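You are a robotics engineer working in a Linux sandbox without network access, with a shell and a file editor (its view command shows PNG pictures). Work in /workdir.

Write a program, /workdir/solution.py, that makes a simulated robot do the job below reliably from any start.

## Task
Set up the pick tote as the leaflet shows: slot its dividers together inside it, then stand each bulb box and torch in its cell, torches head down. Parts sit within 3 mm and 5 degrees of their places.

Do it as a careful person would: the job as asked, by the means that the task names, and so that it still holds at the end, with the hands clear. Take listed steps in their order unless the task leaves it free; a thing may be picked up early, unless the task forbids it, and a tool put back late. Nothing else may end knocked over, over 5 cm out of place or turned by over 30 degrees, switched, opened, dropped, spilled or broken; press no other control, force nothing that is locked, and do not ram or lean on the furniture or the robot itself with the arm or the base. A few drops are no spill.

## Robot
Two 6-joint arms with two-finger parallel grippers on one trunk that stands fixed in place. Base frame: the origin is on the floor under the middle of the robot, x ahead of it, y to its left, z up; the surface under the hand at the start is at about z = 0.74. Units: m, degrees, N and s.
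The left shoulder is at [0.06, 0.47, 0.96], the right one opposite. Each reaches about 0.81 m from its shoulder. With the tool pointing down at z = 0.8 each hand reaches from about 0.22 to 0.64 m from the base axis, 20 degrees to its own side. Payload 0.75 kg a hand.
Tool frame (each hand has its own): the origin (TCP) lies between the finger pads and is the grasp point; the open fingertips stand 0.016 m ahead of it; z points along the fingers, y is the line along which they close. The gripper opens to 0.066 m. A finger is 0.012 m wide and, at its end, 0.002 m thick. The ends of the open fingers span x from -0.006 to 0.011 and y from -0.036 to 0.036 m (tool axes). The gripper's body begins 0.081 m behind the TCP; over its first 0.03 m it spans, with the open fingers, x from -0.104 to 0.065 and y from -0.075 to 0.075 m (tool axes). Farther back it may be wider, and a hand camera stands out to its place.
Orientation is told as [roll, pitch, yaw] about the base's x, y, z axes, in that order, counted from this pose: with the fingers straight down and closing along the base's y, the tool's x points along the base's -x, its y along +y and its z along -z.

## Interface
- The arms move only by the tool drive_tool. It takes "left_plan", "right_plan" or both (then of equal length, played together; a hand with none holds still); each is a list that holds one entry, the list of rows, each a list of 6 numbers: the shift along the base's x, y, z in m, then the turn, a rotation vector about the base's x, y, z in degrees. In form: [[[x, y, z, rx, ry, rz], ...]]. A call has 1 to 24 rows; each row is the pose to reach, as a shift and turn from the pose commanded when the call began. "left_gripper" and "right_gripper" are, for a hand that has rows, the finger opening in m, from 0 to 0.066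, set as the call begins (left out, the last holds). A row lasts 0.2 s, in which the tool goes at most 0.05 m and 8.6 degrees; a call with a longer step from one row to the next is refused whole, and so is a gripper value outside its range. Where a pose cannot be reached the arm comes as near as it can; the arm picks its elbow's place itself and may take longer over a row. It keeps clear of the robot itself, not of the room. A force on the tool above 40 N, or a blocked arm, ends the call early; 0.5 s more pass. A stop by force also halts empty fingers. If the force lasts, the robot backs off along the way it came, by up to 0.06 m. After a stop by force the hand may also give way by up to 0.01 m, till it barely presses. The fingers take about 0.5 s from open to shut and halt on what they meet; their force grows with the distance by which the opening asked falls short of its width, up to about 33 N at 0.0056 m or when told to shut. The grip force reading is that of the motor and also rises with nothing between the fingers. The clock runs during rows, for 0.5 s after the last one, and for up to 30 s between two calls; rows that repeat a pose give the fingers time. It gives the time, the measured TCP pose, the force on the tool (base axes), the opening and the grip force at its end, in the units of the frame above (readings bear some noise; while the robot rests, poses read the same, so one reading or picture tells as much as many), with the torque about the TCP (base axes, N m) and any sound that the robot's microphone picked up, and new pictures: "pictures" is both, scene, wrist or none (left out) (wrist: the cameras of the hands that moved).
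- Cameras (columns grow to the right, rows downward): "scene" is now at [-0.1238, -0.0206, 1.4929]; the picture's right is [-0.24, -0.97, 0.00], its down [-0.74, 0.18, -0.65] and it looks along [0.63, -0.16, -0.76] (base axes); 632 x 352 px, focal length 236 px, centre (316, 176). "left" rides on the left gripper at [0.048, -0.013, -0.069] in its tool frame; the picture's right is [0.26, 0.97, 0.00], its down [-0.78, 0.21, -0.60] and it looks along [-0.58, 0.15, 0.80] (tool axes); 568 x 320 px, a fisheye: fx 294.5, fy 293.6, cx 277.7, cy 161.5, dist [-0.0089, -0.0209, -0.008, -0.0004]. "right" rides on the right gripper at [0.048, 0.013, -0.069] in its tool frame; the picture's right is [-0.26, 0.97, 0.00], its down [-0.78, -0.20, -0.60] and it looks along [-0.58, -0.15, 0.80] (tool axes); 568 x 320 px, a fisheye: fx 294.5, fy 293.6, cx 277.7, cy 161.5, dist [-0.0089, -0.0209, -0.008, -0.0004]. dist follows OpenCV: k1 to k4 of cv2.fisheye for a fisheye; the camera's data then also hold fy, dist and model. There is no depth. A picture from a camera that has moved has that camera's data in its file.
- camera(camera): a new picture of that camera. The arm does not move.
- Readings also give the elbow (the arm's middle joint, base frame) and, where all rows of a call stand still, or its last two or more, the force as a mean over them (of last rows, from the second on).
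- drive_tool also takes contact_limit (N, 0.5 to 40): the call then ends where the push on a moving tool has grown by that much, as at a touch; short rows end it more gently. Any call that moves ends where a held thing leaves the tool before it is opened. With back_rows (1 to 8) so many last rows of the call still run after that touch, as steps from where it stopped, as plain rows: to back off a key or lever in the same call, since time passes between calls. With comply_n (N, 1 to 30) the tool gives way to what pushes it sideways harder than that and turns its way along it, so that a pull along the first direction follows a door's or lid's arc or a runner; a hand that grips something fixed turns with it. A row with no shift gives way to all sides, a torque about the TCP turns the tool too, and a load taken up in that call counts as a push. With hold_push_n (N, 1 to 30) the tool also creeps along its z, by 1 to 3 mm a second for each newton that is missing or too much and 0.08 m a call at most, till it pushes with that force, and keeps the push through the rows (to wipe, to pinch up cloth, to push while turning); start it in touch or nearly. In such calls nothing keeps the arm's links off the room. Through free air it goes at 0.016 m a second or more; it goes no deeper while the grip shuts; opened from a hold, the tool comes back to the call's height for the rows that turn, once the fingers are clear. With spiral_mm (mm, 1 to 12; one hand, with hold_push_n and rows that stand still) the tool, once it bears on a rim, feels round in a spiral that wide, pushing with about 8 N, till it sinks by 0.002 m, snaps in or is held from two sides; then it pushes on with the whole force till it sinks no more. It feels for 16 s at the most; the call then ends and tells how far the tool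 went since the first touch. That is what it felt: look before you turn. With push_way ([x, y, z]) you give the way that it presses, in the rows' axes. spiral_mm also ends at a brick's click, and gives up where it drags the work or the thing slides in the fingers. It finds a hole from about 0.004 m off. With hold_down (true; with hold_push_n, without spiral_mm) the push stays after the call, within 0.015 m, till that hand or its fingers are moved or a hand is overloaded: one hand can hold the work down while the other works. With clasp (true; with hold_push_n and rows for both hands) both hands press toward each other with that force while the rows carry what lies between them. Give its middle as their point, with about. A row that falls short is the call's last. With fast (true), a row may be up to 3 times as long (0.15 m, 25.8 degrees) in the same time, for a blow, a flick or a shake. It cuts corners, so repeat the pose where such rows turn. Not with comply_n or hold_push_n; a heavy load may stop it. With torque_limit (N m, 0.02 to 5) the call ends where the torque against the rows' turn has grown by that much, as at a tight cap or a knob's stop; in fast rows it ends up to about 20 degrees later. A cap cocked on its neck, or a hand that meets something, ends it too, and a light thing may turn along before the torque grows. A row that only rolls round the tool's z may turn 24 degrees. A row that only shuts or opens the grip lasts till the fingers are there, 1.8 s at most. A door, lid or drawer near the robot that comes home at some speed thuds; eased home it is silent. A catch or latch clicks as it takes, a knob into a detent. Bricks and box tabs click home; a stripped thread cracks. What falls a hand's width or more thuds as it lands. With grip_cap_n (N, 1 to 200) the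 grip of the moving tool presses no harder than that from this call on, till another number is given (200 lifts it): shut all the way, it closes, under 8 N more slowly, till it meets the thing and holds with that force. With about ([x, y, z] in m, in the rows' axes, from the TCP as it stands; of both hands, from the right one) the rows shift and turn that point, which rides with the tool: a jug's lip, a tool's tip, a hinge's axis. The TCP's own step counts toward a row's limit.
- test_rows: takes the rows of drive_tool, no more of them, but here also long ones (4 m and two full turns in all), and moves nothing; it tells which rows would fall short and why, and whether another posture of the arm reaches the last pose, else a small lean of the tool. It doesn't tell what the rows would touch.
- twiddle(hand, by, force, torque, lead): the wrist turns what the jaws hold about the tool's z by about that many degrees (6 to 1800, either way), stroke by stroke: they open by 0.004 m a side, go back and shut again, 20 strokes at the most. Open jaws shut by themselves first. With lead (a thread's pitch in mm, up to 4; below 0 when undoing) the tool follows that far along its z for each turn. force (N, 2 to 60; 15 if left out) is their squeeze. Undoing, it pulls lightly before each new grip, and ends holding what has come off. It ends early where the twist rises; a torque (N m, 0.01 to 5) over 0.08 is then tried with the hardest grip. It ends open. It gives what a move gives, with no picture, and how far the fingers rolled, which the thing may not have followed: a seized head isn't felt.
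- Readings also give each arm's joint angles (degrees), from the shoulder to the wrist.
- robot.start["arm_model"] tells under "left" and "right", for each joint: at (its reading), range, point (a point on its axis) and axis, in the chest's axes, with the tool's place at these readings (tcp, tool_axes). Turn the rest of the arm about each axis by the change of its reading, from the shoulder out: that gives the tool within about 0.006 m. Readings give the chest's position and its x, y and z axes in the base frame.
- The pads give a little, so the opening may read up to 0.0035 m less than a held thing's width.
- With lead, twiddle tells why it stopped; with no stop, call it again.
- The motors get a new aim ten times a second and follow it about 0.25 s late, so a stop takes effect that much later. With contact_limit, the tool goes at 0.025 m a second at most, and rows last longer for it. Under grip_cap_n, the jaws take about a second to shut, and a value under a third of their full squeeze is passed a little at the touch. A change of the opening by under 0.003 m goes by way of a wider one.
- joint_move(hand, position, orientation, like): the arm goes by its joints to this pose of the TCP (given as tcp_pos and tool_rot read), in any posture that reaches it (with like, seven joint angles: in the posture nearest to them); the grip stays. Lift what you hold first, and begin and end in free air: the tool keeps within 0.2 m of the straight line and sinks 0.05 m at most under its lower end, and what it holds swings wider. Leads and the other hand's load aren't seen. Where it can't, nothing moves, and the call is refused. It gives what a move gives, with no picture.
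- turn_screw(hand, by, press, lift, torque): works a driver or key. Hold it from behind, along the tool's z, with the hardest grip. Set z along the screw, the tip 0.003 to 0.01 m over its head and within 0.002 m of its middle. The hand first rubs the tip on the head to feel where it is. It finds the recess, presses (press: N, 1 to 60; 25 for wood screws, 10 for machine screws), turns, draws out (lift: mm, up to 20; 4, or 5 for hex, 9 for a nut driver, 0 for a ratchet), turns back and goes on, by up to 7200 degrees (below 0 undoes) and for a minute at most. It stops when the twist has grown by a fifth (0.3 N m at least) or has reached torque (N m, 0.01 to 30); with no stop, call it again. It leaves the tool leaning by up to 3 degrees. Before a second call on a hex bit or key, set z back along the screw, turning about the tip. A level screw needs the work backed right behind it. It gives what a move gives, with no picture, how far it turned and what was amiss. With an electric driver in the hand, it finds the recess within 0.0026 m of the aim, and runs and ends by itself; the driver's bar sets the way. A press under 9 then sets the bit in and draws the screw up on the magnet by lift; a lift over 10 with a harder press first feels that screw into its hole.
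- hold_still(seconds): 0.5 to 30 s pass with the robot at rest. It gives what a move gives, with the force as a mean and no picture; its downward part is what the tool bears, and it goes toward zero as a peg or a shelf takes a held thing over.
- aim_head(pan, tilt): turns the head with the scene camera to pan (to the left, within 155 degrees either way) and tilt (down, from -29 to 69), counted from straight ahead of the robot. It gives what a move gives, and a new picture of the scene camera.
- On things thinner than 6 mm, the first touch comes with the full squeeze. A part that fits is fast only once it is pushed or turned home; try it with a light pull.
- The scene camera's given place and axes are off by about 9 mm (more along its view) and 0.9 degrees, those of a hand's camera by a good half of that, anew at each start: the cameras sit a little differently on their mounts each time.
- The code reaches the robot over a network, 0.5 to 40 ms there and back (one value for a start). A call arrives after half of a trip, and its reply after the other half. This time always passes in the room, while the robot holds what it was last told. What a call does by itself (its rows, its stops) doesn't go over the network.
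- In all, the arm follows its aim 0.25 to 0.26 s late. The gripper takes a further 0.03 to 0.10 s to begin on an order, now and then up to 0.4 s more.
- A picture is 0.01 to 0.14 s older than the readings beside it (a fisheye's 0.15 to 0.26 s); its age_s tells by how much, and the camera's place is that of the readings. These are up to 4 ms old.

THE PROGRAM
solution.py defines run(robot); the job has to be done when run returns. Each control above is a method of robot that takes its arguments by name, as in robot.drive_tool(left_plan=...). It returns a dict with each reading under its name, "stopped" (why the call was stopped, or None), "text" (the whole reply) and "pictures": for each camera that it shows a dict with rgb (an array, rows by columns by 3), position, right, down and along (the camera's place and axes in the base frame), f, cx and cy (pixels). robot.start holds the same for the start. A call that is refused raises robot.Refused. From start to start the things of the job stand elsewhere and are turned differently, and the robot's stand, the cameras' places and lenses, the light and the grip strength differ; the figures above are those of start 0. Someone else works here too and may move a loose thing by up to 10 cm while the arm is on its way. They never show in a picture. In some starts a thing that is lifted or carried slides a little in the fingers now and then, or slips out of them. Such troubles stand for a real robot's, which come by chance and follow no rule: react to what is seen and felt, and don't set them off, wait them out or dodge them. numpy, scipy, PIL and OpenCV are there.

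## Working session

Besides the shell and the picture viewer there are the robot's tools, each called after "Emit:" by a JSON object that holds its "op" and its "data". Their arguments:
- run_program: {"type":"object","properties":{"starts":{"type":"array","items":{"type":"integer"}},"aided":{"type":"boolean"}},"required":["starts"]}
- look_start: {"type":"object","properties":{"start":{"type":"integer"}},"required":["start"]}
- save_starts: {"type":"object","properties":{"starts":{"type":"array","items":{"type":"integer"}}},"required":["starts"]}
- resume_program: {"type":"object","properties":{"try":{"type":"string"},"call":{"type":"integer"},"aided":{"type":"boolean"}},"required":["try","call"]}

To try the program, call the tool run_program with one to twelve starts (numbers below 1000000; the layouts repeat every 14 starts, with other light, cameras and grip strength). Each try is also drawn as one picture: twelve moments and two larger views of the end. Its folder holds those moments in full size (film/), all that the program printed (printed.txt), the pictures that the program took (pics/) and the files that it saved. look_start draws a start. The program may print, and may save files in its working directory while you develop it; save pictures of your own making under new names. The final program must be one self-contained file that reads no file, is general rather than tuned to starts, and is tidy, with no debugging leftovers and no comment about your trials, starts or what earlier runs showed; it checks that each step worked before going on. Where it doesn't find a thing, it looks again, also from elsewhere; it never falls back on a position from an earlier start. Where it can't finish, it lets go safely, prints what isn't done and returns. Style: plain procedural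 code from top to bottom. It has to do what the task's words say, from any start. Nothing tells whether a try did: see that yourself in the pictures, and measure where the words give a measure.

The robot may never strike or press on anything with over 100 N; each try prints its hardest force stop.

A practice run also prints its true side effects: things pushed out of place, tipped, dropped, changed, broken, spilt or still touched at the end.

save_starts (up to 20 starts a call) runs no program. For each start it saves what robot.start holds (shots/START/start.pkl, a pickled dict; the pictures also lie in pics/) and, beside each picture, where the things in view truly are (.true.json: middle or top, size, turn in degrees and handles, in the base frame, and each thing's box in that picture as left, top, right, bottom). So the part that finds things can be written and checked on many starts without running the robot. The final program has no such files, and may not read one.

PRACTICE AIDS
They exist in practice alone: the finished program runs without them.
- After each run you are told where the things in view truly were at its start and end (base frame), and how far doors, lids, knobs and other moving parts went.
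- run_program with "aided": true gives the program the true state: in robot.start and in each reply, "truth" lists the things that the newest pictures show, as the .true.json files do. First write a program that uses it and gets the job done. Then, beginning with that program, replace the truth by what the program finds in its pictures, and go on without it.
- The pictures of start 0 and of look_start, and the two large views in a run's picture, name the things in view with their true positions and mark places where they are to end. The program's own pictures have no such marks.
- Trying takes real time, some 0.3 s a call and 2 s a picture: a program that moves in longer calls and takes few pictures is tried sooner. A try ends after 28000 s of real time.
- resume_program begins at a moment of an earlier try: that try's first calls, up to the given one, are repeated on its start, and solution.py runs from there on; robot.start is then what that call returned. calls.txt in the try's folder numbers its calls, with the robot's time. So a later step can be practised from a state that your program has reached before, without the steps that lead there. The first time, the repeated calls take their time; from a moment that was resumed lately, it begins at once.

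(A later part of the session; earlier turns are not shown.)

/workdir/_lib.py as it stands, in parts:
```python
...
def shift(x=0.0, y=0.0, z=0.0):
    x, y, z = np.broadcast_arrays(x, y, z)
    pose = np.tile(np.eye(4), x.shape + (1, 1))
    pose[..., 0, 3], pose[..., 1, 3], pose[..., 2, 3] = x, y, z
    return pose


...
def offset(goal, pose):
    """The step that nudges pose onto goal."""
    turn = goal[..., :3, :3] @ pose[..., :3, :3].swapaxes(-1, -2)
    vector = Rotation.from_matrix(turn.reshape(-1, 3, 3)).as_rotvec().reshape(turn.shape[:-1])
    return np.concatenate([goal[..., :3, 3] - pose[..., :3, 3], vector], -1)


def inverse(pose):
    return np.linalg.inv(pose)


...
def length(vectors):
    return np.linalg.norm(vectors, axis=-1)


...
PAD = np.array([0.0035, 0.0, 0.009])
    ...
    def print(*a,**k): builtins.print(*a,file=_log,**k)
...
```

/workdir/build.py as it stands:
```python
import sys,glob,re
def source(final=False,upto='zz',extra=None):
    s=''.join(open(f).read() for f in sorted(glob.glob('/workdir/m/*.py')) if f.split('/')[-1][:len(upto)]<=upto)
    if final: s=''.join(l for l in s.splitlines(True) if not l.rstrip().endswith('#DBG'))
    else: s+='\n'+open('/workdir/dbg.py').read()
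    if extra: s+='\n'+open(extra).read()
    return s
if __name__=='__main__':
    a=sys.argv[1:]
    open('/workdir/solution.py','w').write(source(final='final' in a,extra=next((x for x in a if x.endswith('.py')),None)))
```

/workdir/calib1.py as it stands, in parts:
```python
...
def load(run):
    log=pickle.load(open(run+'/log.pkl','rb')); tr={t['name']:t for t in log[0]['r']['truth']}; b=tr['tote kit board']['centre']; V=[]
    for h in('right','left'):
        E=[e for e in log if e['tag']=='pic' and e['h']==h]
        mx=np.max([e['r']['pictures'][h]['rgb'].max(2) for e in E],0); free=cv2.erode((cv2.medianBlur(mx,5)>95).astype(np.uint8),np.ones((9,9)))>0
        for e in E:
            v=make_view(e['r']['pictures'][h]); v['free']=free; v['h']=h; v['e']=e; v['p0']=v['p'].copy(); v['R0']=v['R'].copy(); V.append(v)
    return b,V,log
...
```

View /workdir/view/a.png

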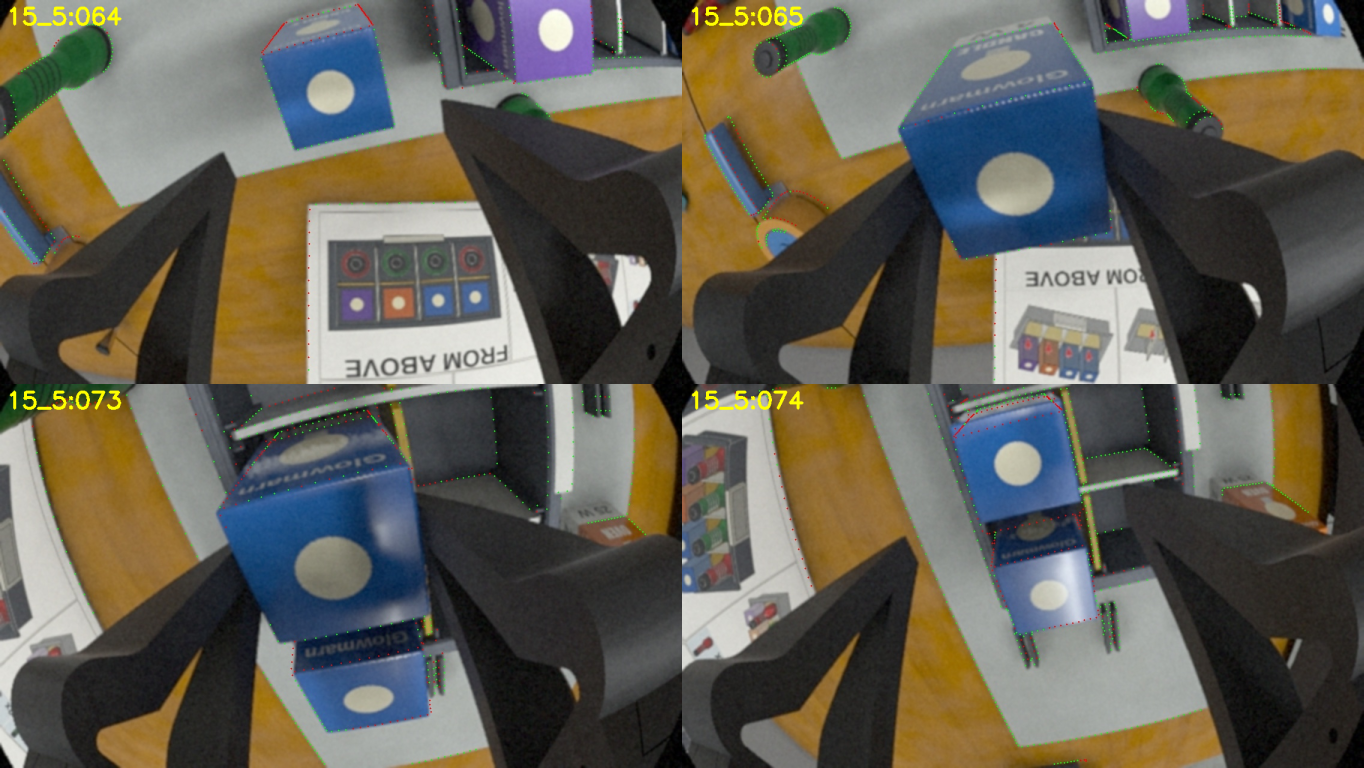

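```bash
cd /workdir; cat > t15.py <<'EOF'
from dev import *
# in-hand pose history per pick (as estimated in the run)
for run in sys.argv[1:]:
    r,s=run.split('_'); fs=sorted(glob.glob('/workdir/runs/%03d_start%s/st/*.pkl'%(int(r),s))); prev=None; out=[]
    for n,f in enumerate(fs,1):
        d=pickle.load(open(f,'rb'))
        if d['load']:
            t=d['things'][d['load'][0]]; ih=d['arm']['in_hand']; pad=shift(*PAD)
            if prev is not None:
                o=offset(ih@inverse(prev)@pad,pad)*U
                if abs(o[4])>1.5 or length(o[:3])>1.5: out.append('%d:%s[%.0f %.0f r%.0f]'%(n-1,t['kind'][0],o[0],o[2],o[4]))
            prev=ih
        else: prev=None
    print(run,' '.join(out))
EOF
python3 t15.py 15_0 15_1 15_2 15_5 15_12 15_13; grep -h STOP runs/015*/dbg.txt | cut -c1-200 | head
```

```text
15_0 4:l[0 2 r-1] 31:s[-1 -0 r-2] 39:s[0 1 r-2] 65:b[1 2 r-0] 66:b[1 4 r1] 67:b[1 -1 r-1] 78:b[1 -1 r-3] 84:b[-1 1 r0] 95:t[-1 -1 r-2] 96:t[1 0 r2] 97:t[-2 1 r-2] 99:t[1 1 r2] 104:t[-2 0 r1] 124:t[-1 -3 r1] 125:t[0 3 r-2] 133:t[1 -1 r2] 134:t[-1 0 r-3] 135:t[1 -0 r3] 143:t[-1 1 r-3] 146:t[1 -1 r4] 153:t[-0 1 r2] 158:t[-1 1 r-3]
15_1 21:s[1 -0 r3] 63:b[-0 3 r0] 67:b[0 0 r-4] 68:b[-0 -0 r3] 69:b[0 0 r-3] 84:t[-0 -1 r-3] 87:t[0 1 r2] 93:t[1 -1 r1] 111:t[2 -1 r2] 113:t[-1 1 r-2] 118:t[2 -1 r2] 121:t[-1 1 r-2]
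15_2 68:b[-1 2 r0] 76:t[2 1 r-2] 77:t[3 1 r-2] 86:t[-7 -4 r-5] 87:t[-3 1 r-10] 104:t[1 1 r-1] 118:t[-1 -2 r-2] 128:t[-0 -1 r-2] 131:t[1 1 r3] 152:t[2 -0 r2] 153:t[-2 1 r-1] 159:t[1 -1 r2] 171:b[-1 0 r-8] 180:b[1 -1 r-1] 181:b[2 3 r1] 182:b[-1 2 r0] 183:b[0 -3 r-1] 187:b[-0 3 r1] 199:b[0 -2 r-0] 208:b[-0 1 r-2] 226:b[0 -1 r-15] 227:b[0 -0 r-2] 234:b[-3 1 r1] 243:b[5 2 r0] 248:b[0 1 r3] 257:t[0 -2 r2] 259:t[-1 1 r-3] 286:b[-1 1 r1]
15_5 38:b[-1 1 r-2] 50:b[-1 2 r2] 51:b[-0 -1 r3] 52:b[1 -2 r1] 69:b[-1 1 r-3] 70:b[1 -1 r3] 71:b[-1 1 r-3] 72:b[1 -2 r3] 81:b[-1 1 r-3] 82:b[1 -2 r2] 83:b[-1 1 r-2] 84:b[1 -1 r2] 89:b[-2 0 r0] 109:b[-2 2 r-3] 116:t[-1 -1 r-2] 126:t[2 -1 r2] 134:t[1 -1 r1] 137:t[-1 1 r-2] 138:t[1 -0 r2] 139:t[-1 0 r-2] 168:b[-2 2 r-3] 169:b[1 -2 r3] 170:b[-1 2 r-2] 171:b[1 -2 r3]
15_12 36:b[0 0 r2] 96:t[1 -0 r4] 110:t[1 -1 r3] 111:t[-1 1 r-3]
15_13 68:b[-1 2 r2] 76:b[-1 2 r1] 84:b[-0 2 r0] 85:b[-1 3 r0] 95:b[-2 2 r-3] 129:t[0 2 r-0] 130:t[1 0 r4] 131:t[-1 1 r-2] 134:t[1 -1 r2]
```

```bash
cd /workdir && wc -l m/*.py && ls
```

```text
   81 m/a_base.py
  204 m/b_shapes.py
   96 m/c_arm.py
  237 m/d_vision.py
   84 m/e_room.py
  196 m/f_motion.py
  193 m/g_survey.py
  155 m/h_items.py
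  149 m/i_plan.py
  250 m/j_handle.py
  197 m/k_task.py
 1842 total
_lib.py
build.py
cal.pkl
calib1.py
calib10.py
calib2.py
calib3.py
calib4.py
calib5.py
calib6.py
calib7.py
calib8.py
calib9.py
colours.pkl
dbg.py
dev.py
e1.py
ed.py
geom.json
lg.sh
m
mont.py
pics
poses0.pkl
poses10.pkl
poses5.pkl
poses8.pkl
runs
shots
solution.py
src
st.py
start0
t1.py
t10.py
t11.py
t12.py
t13.py
t14.py
t15.py
t2.py
t3.py
t4.py
t5.py
t6.py
t7.py
t8.py
t9.py
t_div.py
t_hy.py
t_list.py
t_rd.py
t_sv.py
view
x1.py
x2.py
x3.py
```

```bash
cd /workdir && cat m/a_base.py m/b_shapes.py m/c_arm.py
```

```text
"""Sets up the pick tote: slots the dividers together, then stands the bulb boxes and torches in their cells.

The head camera finds the kit, which fixes the world frame. Each arm is then calibrated against the kit with its own
camera. Every part is looked at before it is gripped, again in the hand, and once more where it was put.
Lengths are in m, joint angles in degrees, and poses are 4 x 4 matrices.
"""
import itertools

import cv2
import numpy as np
from scipy.spatial import ConvexHull
from scipy.spatial.transform import Rotation

RANDOM = np.random.default_rng(0)
UP = np.array([0.0, 0.0, 1.0])


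# ---------------------------------------------------------------- poses

def shift(x=0.0, y=0.0, z=0.0):
    x, y, z = np.broadcast_arrays(x, y, z)
    pose = np.tile(np.eye(4), x.shape + (1, 1))
    pose[..., 0, 3], pose[..., 1, 3], pose[..., 2, 3] = x, y, z
    return pose


def spin(axis, degrees):
    angle = np.radians(degrees)
    pose = np.tile(np.eye(4), np.shape(angle) + (1, 1))
    i, j = {"x": (1, 2), "y": (2, 0), "z": (0, 1)}[axis]
    pose[..., i, i] = pose[..., j, j] = np.cos(angle)
    pose[..., j, i] = np.sin(angle)
    pose[..., i, j] = -np.sin(angle)
    return pose


def nudge(pose, step):
    """Shifts a pose by step[:3] and turns it about its own origin by the rotation vector step[3:]."""
    step = np.asarray(step, float)
    turn = Rotation.from_rotvec(step[..., 3:].reshape(-1, 3)).as_matrix().reshape(step.shape[:-1] + (3, 3))
    axes = turn @ pose[..., :3, :3]
    moved = np.tile(np.eye(4), axes.shape[:-2] + (1, 1))
    moved[..., :3, :3] = axes
    moved[..., :3, 3] = pose[..., :3, 3] + step[..., :3]
    return moved


def offset(goal, pose):
    """The step that nudges pose onto goal."""
    turn = goal[..., :3, :3] @ pose[..., :3, :3].swapaxes(-1, -2)
    vector = Rotation.from_matrix(turn.reshape(-1, 3, 3)).as_rotvec().reshape(turn.shape[:-1])
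    return np.concatenate([goal[..., :3, 3] - pose[..., :3, 3], vector], -1)


def inverse(pose):
    return np.linalg.inv(pose)


def carried(pose, points):
    return points @ pose[..., :3, :3].swapaxes(-1, -2) + pose[..., None, :3, 3]


def length(vectors):
    return np.linalg.norm(vectors, axis=-1)


def unit(vectors):
    return vectors / (length(vectors)[..., None] + 1e-12)


def spread(*sigmas):
    """Covariance of a step from six deviations, given in mm and degrees."""
    return np.diag(np.r_[np.array(sigmas[:3]) / 1000, np.radians(sigmas[3:])] ** 2)


def heading(pose):
    return np.degrees(np.arctan2(pose[1, 0], pose[0, 0]))


def lean(pose):
    return np.degrees(np.arccos(np.clip(pose[..., 2, 2], -1, 1)))


# ---------------------------------------------------------------- shapes, each a set of convex parts

COLOURS = dict(tote=(62, 64, 74), board=(135, 140, 138), wood=(150, 95, 22), white=(205, 205, 200),
               yellow=(200, 165, 50), black=(42, 42, 44), blue=(45, 90, 175), orange=(200, 95, 45),
               purple=(90, 45, 150), red=(125, 18, 20), green=(20, 85, 32), handle=(70, 115, 175), tape=(185, 125, 55),
               paper=(215, 215, 210))
TINT = {name: k for k, name in enumerate(COLOURS)}
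PALETTE = np.array(list(COLOURS.values()), float)

TABLE_Z, BOARD_Z, FLOOR_Z, RIM_Z = 0.74, 0.749, 0.753, 0.805
BOARD_HALF = np.array([0.145, 0.4])
PITCH = 0.057
STANDS = [("long", -0.1, 0.0), ("short", -0.06, 0.205), ("short", 0.015, 0.205), ("short", 0.09, 0.205)]
TOTE_AHEAD = 0.025
HEIGHT = dict(box=0.095, torch=0.113, long=0.05, short=0.05)
THICKNESS = dict(box=0.042, torch=0.025, long=0.003, short=0.003)


def block(x0, x1, y0, y1, z0, z1, colour):
    return np.array(list(itertools.product((x0, x1), (y0, y1), (z0, z1))), float), colour


def drum(z0, r0, z1, r1, colour, x=0.0, y=0.0):
    angles = np.arange(20) * np.pi / 10
    return np.array([(x + r * np.cos(a), y + r * np.sin(a), z) for a in angles for z, r in ((z0, r0), (z1, r1))]), colour


def card(y0, y1, z0, z1, bevel_z, colour):
    """A piece of a divider, with the two corners at height bevel_z cut off."""
    inward = 0.002 if bevel_z == z0 else -0.002
    other = z0 + z1 - bevel_z
    outline = [(y0, other), (y1, other), (y0, bevel_z + inward), (y1, bevel_z + inward),
               (y0 + 0.002, bevel_z), (y1 - 0.002, bevel_z)]
    return np.array([(x, y, z) for x in (-0.0015, 0.0015) for y, z in outline]), colour


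def make_shape(parts, edge_step=0.005, patches=200):
    """Planes for ray casting, points along the edges, and patches that cover the surface."""
    planes, edges, triangles = [], [], []
    for k, (corners, colour) in enumerate(parts):
        hull = ConvexHull(corners)
        faces, face = np.unique(hull.equations.round(7), axis=0, return_inverse=True)
        planes.append(faces)
        for i, triangle in enumerate(hull.simplices):
            triangles.append(np.r_[corners[triangle].ravel(), hull.equations[i, :3], TINT[colour]])
            for j, other in enumerate(hull.neighbors[i]):
                a, b = corners[np.delete(triangle, j)]
                count = int(length(b - a) / edge_step + 0.4) if face[i] < face[other] else 0
                edges += [np.r_[a + (b - a) * (n + 0.5) / count, unit(b - a), faces[face[i], :3], faces[face[other], :3]]
                          for n in range(count)]
    most = max(len(p) for p in planes)
    planes = np.stack([np.resize(p, (most, 4)) for p in planes], 1)
    triangles = np.array(triangles)
    a, b, c = triangles[:, 0:3], triangles[:, 3:6], triangles[:, 6:9]
    area = length(np.cross(b - a, c - a)) / 2
    pick = np.searchsorted(np.cumsum(area), (np.arange(patches) + 0.5) / patches * area.sum())
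    u, v = np.sqrt(np.arange(patches) * 0.7549 % 1)[:, None], (np.arange(patches) * 0.5698 % 1)[:, None]
    points, normals = (1 - u) * a[pick] + u * (1 - v) * b[pick] + u * v * c[pick], triangles[pick, 9:12]
    outside = (planes[..., :3] @ (points + 2e-4 * normals).T + planes[..., 3:]).max(0).min(0) > 0
    corners = np.vstack([p[0] for p in parts])
    bounds = np.c_[np.vstack([np.eye(3), -np.eye(3)]), np.r_[-corners.max(0), corners.min(0)]]
    return dict(planes=planes.astype(np.float32), bounds=bounds[:, None].astype(np.float32), corners=corners,
                parts=[p[0] for p in parts], tints=np.array([TINT[p[1]] for p in parts]),
                edges=np.reshape(edges, (-1, 4, 3)), points=points[outside], normals=normals[outside],
                point_tints=triangles[pick, 12].astype(int)[outside], patch=area.sum() / patches)


def only_patches(shape, keep):
    return dict(shape, **{key: shape[key][keep] for key in ("points", "normals", "point_tints")})


def tote_shape():
    x, y, wall, rim = 0.0557, 0.1128, 0.0027, RIM_Z - BOARD_Z
    parts = [block(-x, x, -y, y, 0, FLOOR_Z - BOARD_Z, "tote"), block(-0.0684, -0.0587, -0.045, 0.045, 0.018, rim, "white")]
    for s in (-1, 1):
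        parts += [block(s * x, s * (x + wall), -y - wall, y + wall, 0, rim, "tote"),
                  block(-x, x, s * y, s * (y + wall), 0, rim, "tote"),
                  block(s * (x + wall), s * 0.0634, -0.1242, 0.1242, 0.05, 0.0552, "tote"),
                  block(-x - wall, x + wall, s * (y + wall), s * 0.1242, 0.05, 0.0552, "tote")]
        for r in (-0.0019, 0.0019):
            parts.append(block(r, 2.5 * r, s * y, s * (y - 0.004), 0, 0.051, "tote"))
            parts += [block(s * x, s * (x - 0.004), k + r, k + 2.5 * r, 0, 0.051, "tote") for k in (-PITCH, 0, PITCH)]
    return make_shape(parts, 0.006, 700)


TOTE_FLOOR = make_shape([block(-0.0557, 0.0557, -0.1128, 0.1128, 0, FLOOR_Z - BOARD_Z, "tote")], 9, 9)


def board_shape():
    parts = [block(-BOARD_HALF[0], BOARD_HALF[0], -BOARD_HALF[1], BOARD_HALF[1], TABLE_Z - BOARD_Z, 0, "board")]
    parts += [block(x + s * 0.002, x + s * 0.006, y - 0.025, y + 0.025, 0, 0.013, "black")
              for _, x, y in STANDS for s in (-1, 1)]
    return make_shape(parts, 0.008, 900)


def table_shape():
    """The table's top, with patches only on the strip round the board."""
    shape = make_shape([block(-0.25, 0.55, -1.0, 1.0, -0.04, TABLE_Z - BOARD_Z, "wood")], 9, 5000)
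    return only_patches(shape, (np.abs(shape["points"][:, :2]) < BOARD_HALF + 0.045).all(1))


def long_shape():
    ends = [-0.1115] + [k + s for k in (-PITCH, 0, PITCH) for s in (-0.002, 0.002)] + [0.1115]
    return make_shape([card(ends[0], ends[-1], 0, 0.0245, 0, "yellow")]
                      + [card(a, b, 0.0245, 0.05, 0.05, "yellow") for a, b in zip(ends[::2], ends[1::2])], 0.004, 240)


def short_shape():
    return make_shape([card(-0.055, 0.055, 0.0255, 0.05, 0.05, "white"), card(-0.055, -0.002, 0, 0.0255, 0, "white"),
                       card(0.002, 0.055, 0, 0.0255, 0, "white")], 0.003, 100)


def box_shape(colour):
    """A bulb box, with no patches where the bulb is printed on it."""
    layers = ((0, 2e-5, colour), (2e-5, 0.021, "white"), (0.021, 0.095, colour))
    shape = make_shape([block(-0.021, 0.021, -0.021, 0.021, *layer) for layer in layers], 0.003, 280)
    across, z = np.abs(shape["points"][:, :2]), shape["points"][:, 2]
    return only_patches(shape, (np.hypot(across.min(1), 0.7 * (z - 0.063)) > 0.011) & ((z < 0.094) | (length(across) > 0.009)))


def torch_shape(colour):
    return make_shape([drum(0, 0.0206, 0.008, 0.0206, "black"), drum(0.008, 0.0201, 0.029, 0.0201, colour),
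                       drum(0.029, 0.0201, 0.042, 0.0131, colour), drum(0.042, 0.0131, 0.1, 0.0131, colour),
                       drum(0.1, 0.0136, 0.11, 0.0136, "black")], 0.003, 280)


def leaflet_shape():
    """The leaning card, with the room under it counted as solid."""
    wedge = np.array([(x, y, z) for x, z in ((0, 0), (0.135, 0.265)) for y in (-0.21, 0.21)] + [(0.135, -0.15, 0), (0.135, 0.15, 0)])
    shape = make_shape([(wedge, "paper")], 0.01, 900)
    edges = shape["edges"]
    return dict(only_patches(shape, shape["normals"][:, 2] > 0.4), edges=edges[edges[:, 2:, 2].max(1) > 0.4])


def tape_gun_shape():
    return make_shape([drum(0, 0.055, 0.056, 0.055, "tape"), drum(0.056, 0.037, 0.06, 0.037, "handle"),
                       block(-0.187, -0.061, -0.041, -0.017, 0.008, 0.046, "handle"),
                       drum(0, 0.011, 0.056, 0.011, "black", 0.105, -0.057)], 0.006, 400)


def feeder_shape():
    return make_shape([block(-0.06, 0.06, -0.06, 0.06, 0, 0.073, "black"), block(-0.075, 0.04, -0.038, 0.038, 0.073, 0.076, "white")])


# Cross sections of a finger: z in the tool frame, its extent along x, and its extent outward from the opening.
FINGER = np.array([(0.0158, -0.0014, 0.0084, 0.0, 0.0019), (-0.015, -0.0123, 0.0146, 0.003, 0.0153),
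                   (-0.03, -0.0176, 0.019, 0.0044, 0.022), (-0.05, -0.025, 0.026, 0.006, 0.03),
                   (-0.078, -0.028, 0.028, 0.008, 0.035)])


def finger_parts(opening, sections=FINGER):
    return [(np.array([(x, side * (opening / 2 + t), z) for z, *extent in pair for x in extent[:2] for t in extent[2:]]), "black")
            for side in (-1, 1) for pair in zip(sections, sections[1:])]


def make_thing(kind, shape, pose, colour=None):
    return dict(kind=kind, shape=shape, pose=pose, colour=colour, placed=False, astray=False, grudge=0)


def without(things, *left_out):
    return [thing for thing in things if not any(thing is other for other in left_out)]


def of_kind(things, *kinds):
    return [thing for thing in things if thing["kind"] in kinds]


def inside(things, points, depth):
    """Which points lie at least that deep within one of the things; a negative depth counts what is near them too."""
    within = np.zeros(len(points), bool)
    for thing in things:
        planes = thing["shape"]["planes"] @ inverse(thing["pose"])
        within |= (planes[..., :3] @ points.T + planes[..., 3:]).max(0).min(0) < -depth
    return within


def entries(planes, origin, rays):
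    """How far along each ray it enters each convex part; 9 where it misses."""
    slope = planes[..., :3] @ rays.T
    reach = (planes[..., :3] @ origin + planes[..., 3])[..., None] / -np.where(slope == 0, np.float32(1e-9), slope)
    first = np.where(slope < 0, reach, 0).max(0)
    return np.where(first < np.where(slope < 0, 9, reach).min(0), first, 9)


def cast(things, origin, rays):
    """What each ray meets first: its distance, its tint, its expected colour and the index of the thing."""
    depth, who = np.full(len(rays), 9.0), np.full(len(rays), -1)
    tint, upward = np.full(len(rays), TINT["tote"]), np.ones(len(rays))
    for k, thing in enumerate(things):
        shape, axes = thing["shape"], thing["pose"][:3, :3]
        start, ways = ((origin - thing["pose"][:3, 3]) @ axes).astype(np.float32), (rays @ axes).astype(np.float32)
        near = np.nonzero(entries(shape["bounds"], start, ways)[0] < depth)[0]
        if len(near):
            reach = entries(shape["planes"], start, ways[near])
            part, reach = reach.argmin(0), reach.min(0)
            hit = reach < depth[near]
            near, part = near[hit], part[hit]
            depth[near], who[near], tint[near] = reach[hit], k, shape["tints"][part]
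            planes = shape["planes"][:, part]
            face = ((planes[..., :3] * (start + ways[near] * reach[hit, None])).sum(-1) + planes[..., 3]).argmax(0)
            upward[near] = planes[face, np.arange(len(near)), :3] @ axes[2]
    return depth, tint, PALETTE[tint] * (0.62 + 0.38 * np.maximum(upward, -0.3))[:, None], who


# ---------------------------------------------------------------- arm model

HANDS = ("right", "left")
SIDE = dict(left=1, right=-1)
TOOL_DOWN = spin("y", 180)
HAND_LENGTH, LINK, ELBOW_AHEAD = 0.1997, 0.3, 0.05955
LOWEST = np.array([-170, -95, 24, -150, 12, -168])
HIGHEST = np.array([170, 66, 172, 150, 121, 168])

# Calibration of an arm: joint zeros, camera mount, shift and tilt of the shoulder, two link lengths.
ZEROS, MOUNT, FOOT, LINKS = slice(0, 6), slice(6, 12), slice(12, 18), slice(18, 20)
NOMINAL = np.zeros(20)
DOUBT = np.r_[2, 2, 2, 5, 2.5, 2.5, [0.008] * 3, [0.009] * 3, 0.016, 0.016, 0.006, 0.01, 0.01, 0.001, 0.0012, 0.0012]
MODEL_NOISE = spread(0.6, 0.6, 0.6, 0.18, 0.18, 0.18)


def shoulder_pose(hand, calibration):
    return nudge(shift(0.06, 0.47 * SIDE[hand], 0.96), calibration[..., FOOT])


def arm_poses(hand, joints, calibration=NOMINAL):
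    """Poses of elbow, wrist and tool at these joint readings."""
    q = np.moveaxis(joints + calibration[..., ZEROS], -1, 0)
    upper, fore = np.moveaxis(LINK + calibration[..., LINKS], -1, 0)
    elbow = shoulder_pose(hand, calibration) @ spin("z", q[0]) @ spin("y", q[1]) @ shift(ELBOW_AHEAD, 0, upper)
    wrist = elbow @ spin("y", q[2]) @ shift(z=fore)
    return elbow, wrist, wrist @ spin("z", q[3]) @ spin("y", q[4]) @ spin("z", q[5]) @ shift(z=HAND_LENGTH)


def joints_for(hand, tool, calibration=NOMINAL):
    """Joint readings that put the tool at this pose; out of reach, the arm is returned stretched."""
    local = inverse(shoulder_pose(hand, calibration)) @ tool
    x, y, z = np.moveaxis(local[..., :3, 3] - HAND_LENGTH * local[..., :3, 2], -1, 0)
    upper, fore = LINK + calibration[LINKS]
    kink, upper = np.arctan2(ELBOW_AHEAD, upper), np.hypot(ELBOW_AHEAD, upper)
    bend = np.arccos(np.clip((x * x + y * y + z * z - upper ** 2 - fore ** 2) / (2 * upper * fore), -1, 1))
    rise = np.arctan2(np.hypot(x, y), z) - np.arctan2(fore * np.sin(bend), upper + fore * np.cos(bend))
    waist, pitch, elbow = np.degrees([np.arctan2(y, x), rise - kink, bend + kink])
    rest = spin("y", -pitch - elbow) @ spin("z", -waist) @ local
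    wrist = np.degrees([np.arctan2(rest[..., 1, 2], rest[..., 0, 2]), np.arccos(np.clip(rest[..., 2, 2], -1, 1)),
                        np.arctan2(rest[..., 2, 1], -rest[..., 2, 0])])
    return np.stack([waist, pitch, elbow, *wrist], -1) - calibration[ZEROS]


def joint_room(joints):
    """Degrees left to the nearest joint limit."""
    return np.minimum(joints - LOWEST, HIGHEST - joints).min(-1)


def read_tool(hand, reply):
    pose = shift(*reply[hand + "_tcp_pos"])
    pose[:3, :3] = Rotation.from_euler("xyz", reply[hand + "_tool_rot"], degrees=True).as_matrix()
    return pose @ TOOL_DOWN


def camera_mount(hand, calibration):
    """Pose of the hand camera in the tool frame."""
    side = SIDE[hand]
    nominal = shift(0.0478, -0.0126 * side, -0.0688) @ spin("z", 165.13 * side) @ spin("y", 36.67) @ spin("z", -90)
    return nudge(nominal, calibration[..., MOUNT])


def camera_pose(hand, joints, calibration):
    return arm_poses(hand, joints, calibration)[2] @ camera_mount(hand, calibration)


def camera_slopes(hand, joints, calibration):
    """The camera's pose and its derivatives by the calibration, for one row of joints per picture."""
    varied = calibration + np.vstack([NOMINAL, np.diag(DOUBT * 1e-3)])
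    poses = camera_pose(hand, joints[:, None], varied)
    return poses[:, 0], offset(poses[:, 1:], poses[:, :1]).swapaxes(1, 2) / (DOUBT * 1e-3)


def calibrate(arm):
    """Fits the arm's calibration to all camera poses that were measured against the kit and against the fingers."""
    hand, sights = arm["hand"], arm["sights"]
    for _ in range(3):
        calibration = arm["calibration"]
        stiffness = np.diag(DOUBT ** -2.0)
        pull = -stiffness @ calibration
        for mount, weight in arm["mounts"]:
            stiffness[MOUNT, MOUNT] += weight
            pull[MOUNT] += weight @ offset(mount, camera_mount(hand, calibration))
        if sights:
            joints, seen, weights = (np.array(column) for column in zip(*sights))
            poses, slopes = camera_slopes(hand, joints, calibration)
            for error, slope, weight in zip(offset(seen, poses), slopes, weights):
                weight = weight @ inverse(np.eye(6) + MODEL_NOISE @ weight)
                if len(sights) > 4:
                    weight = weight / (1 + error @ weight @ error / 25)
                stiffness += slope.T @ weight @ slope
                pull += slope.T @ weight @ error
        arm["doubt"] = inverse(stiffness)
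        arm["calibration"] = calibration + arm["doubt"] @ pull
```

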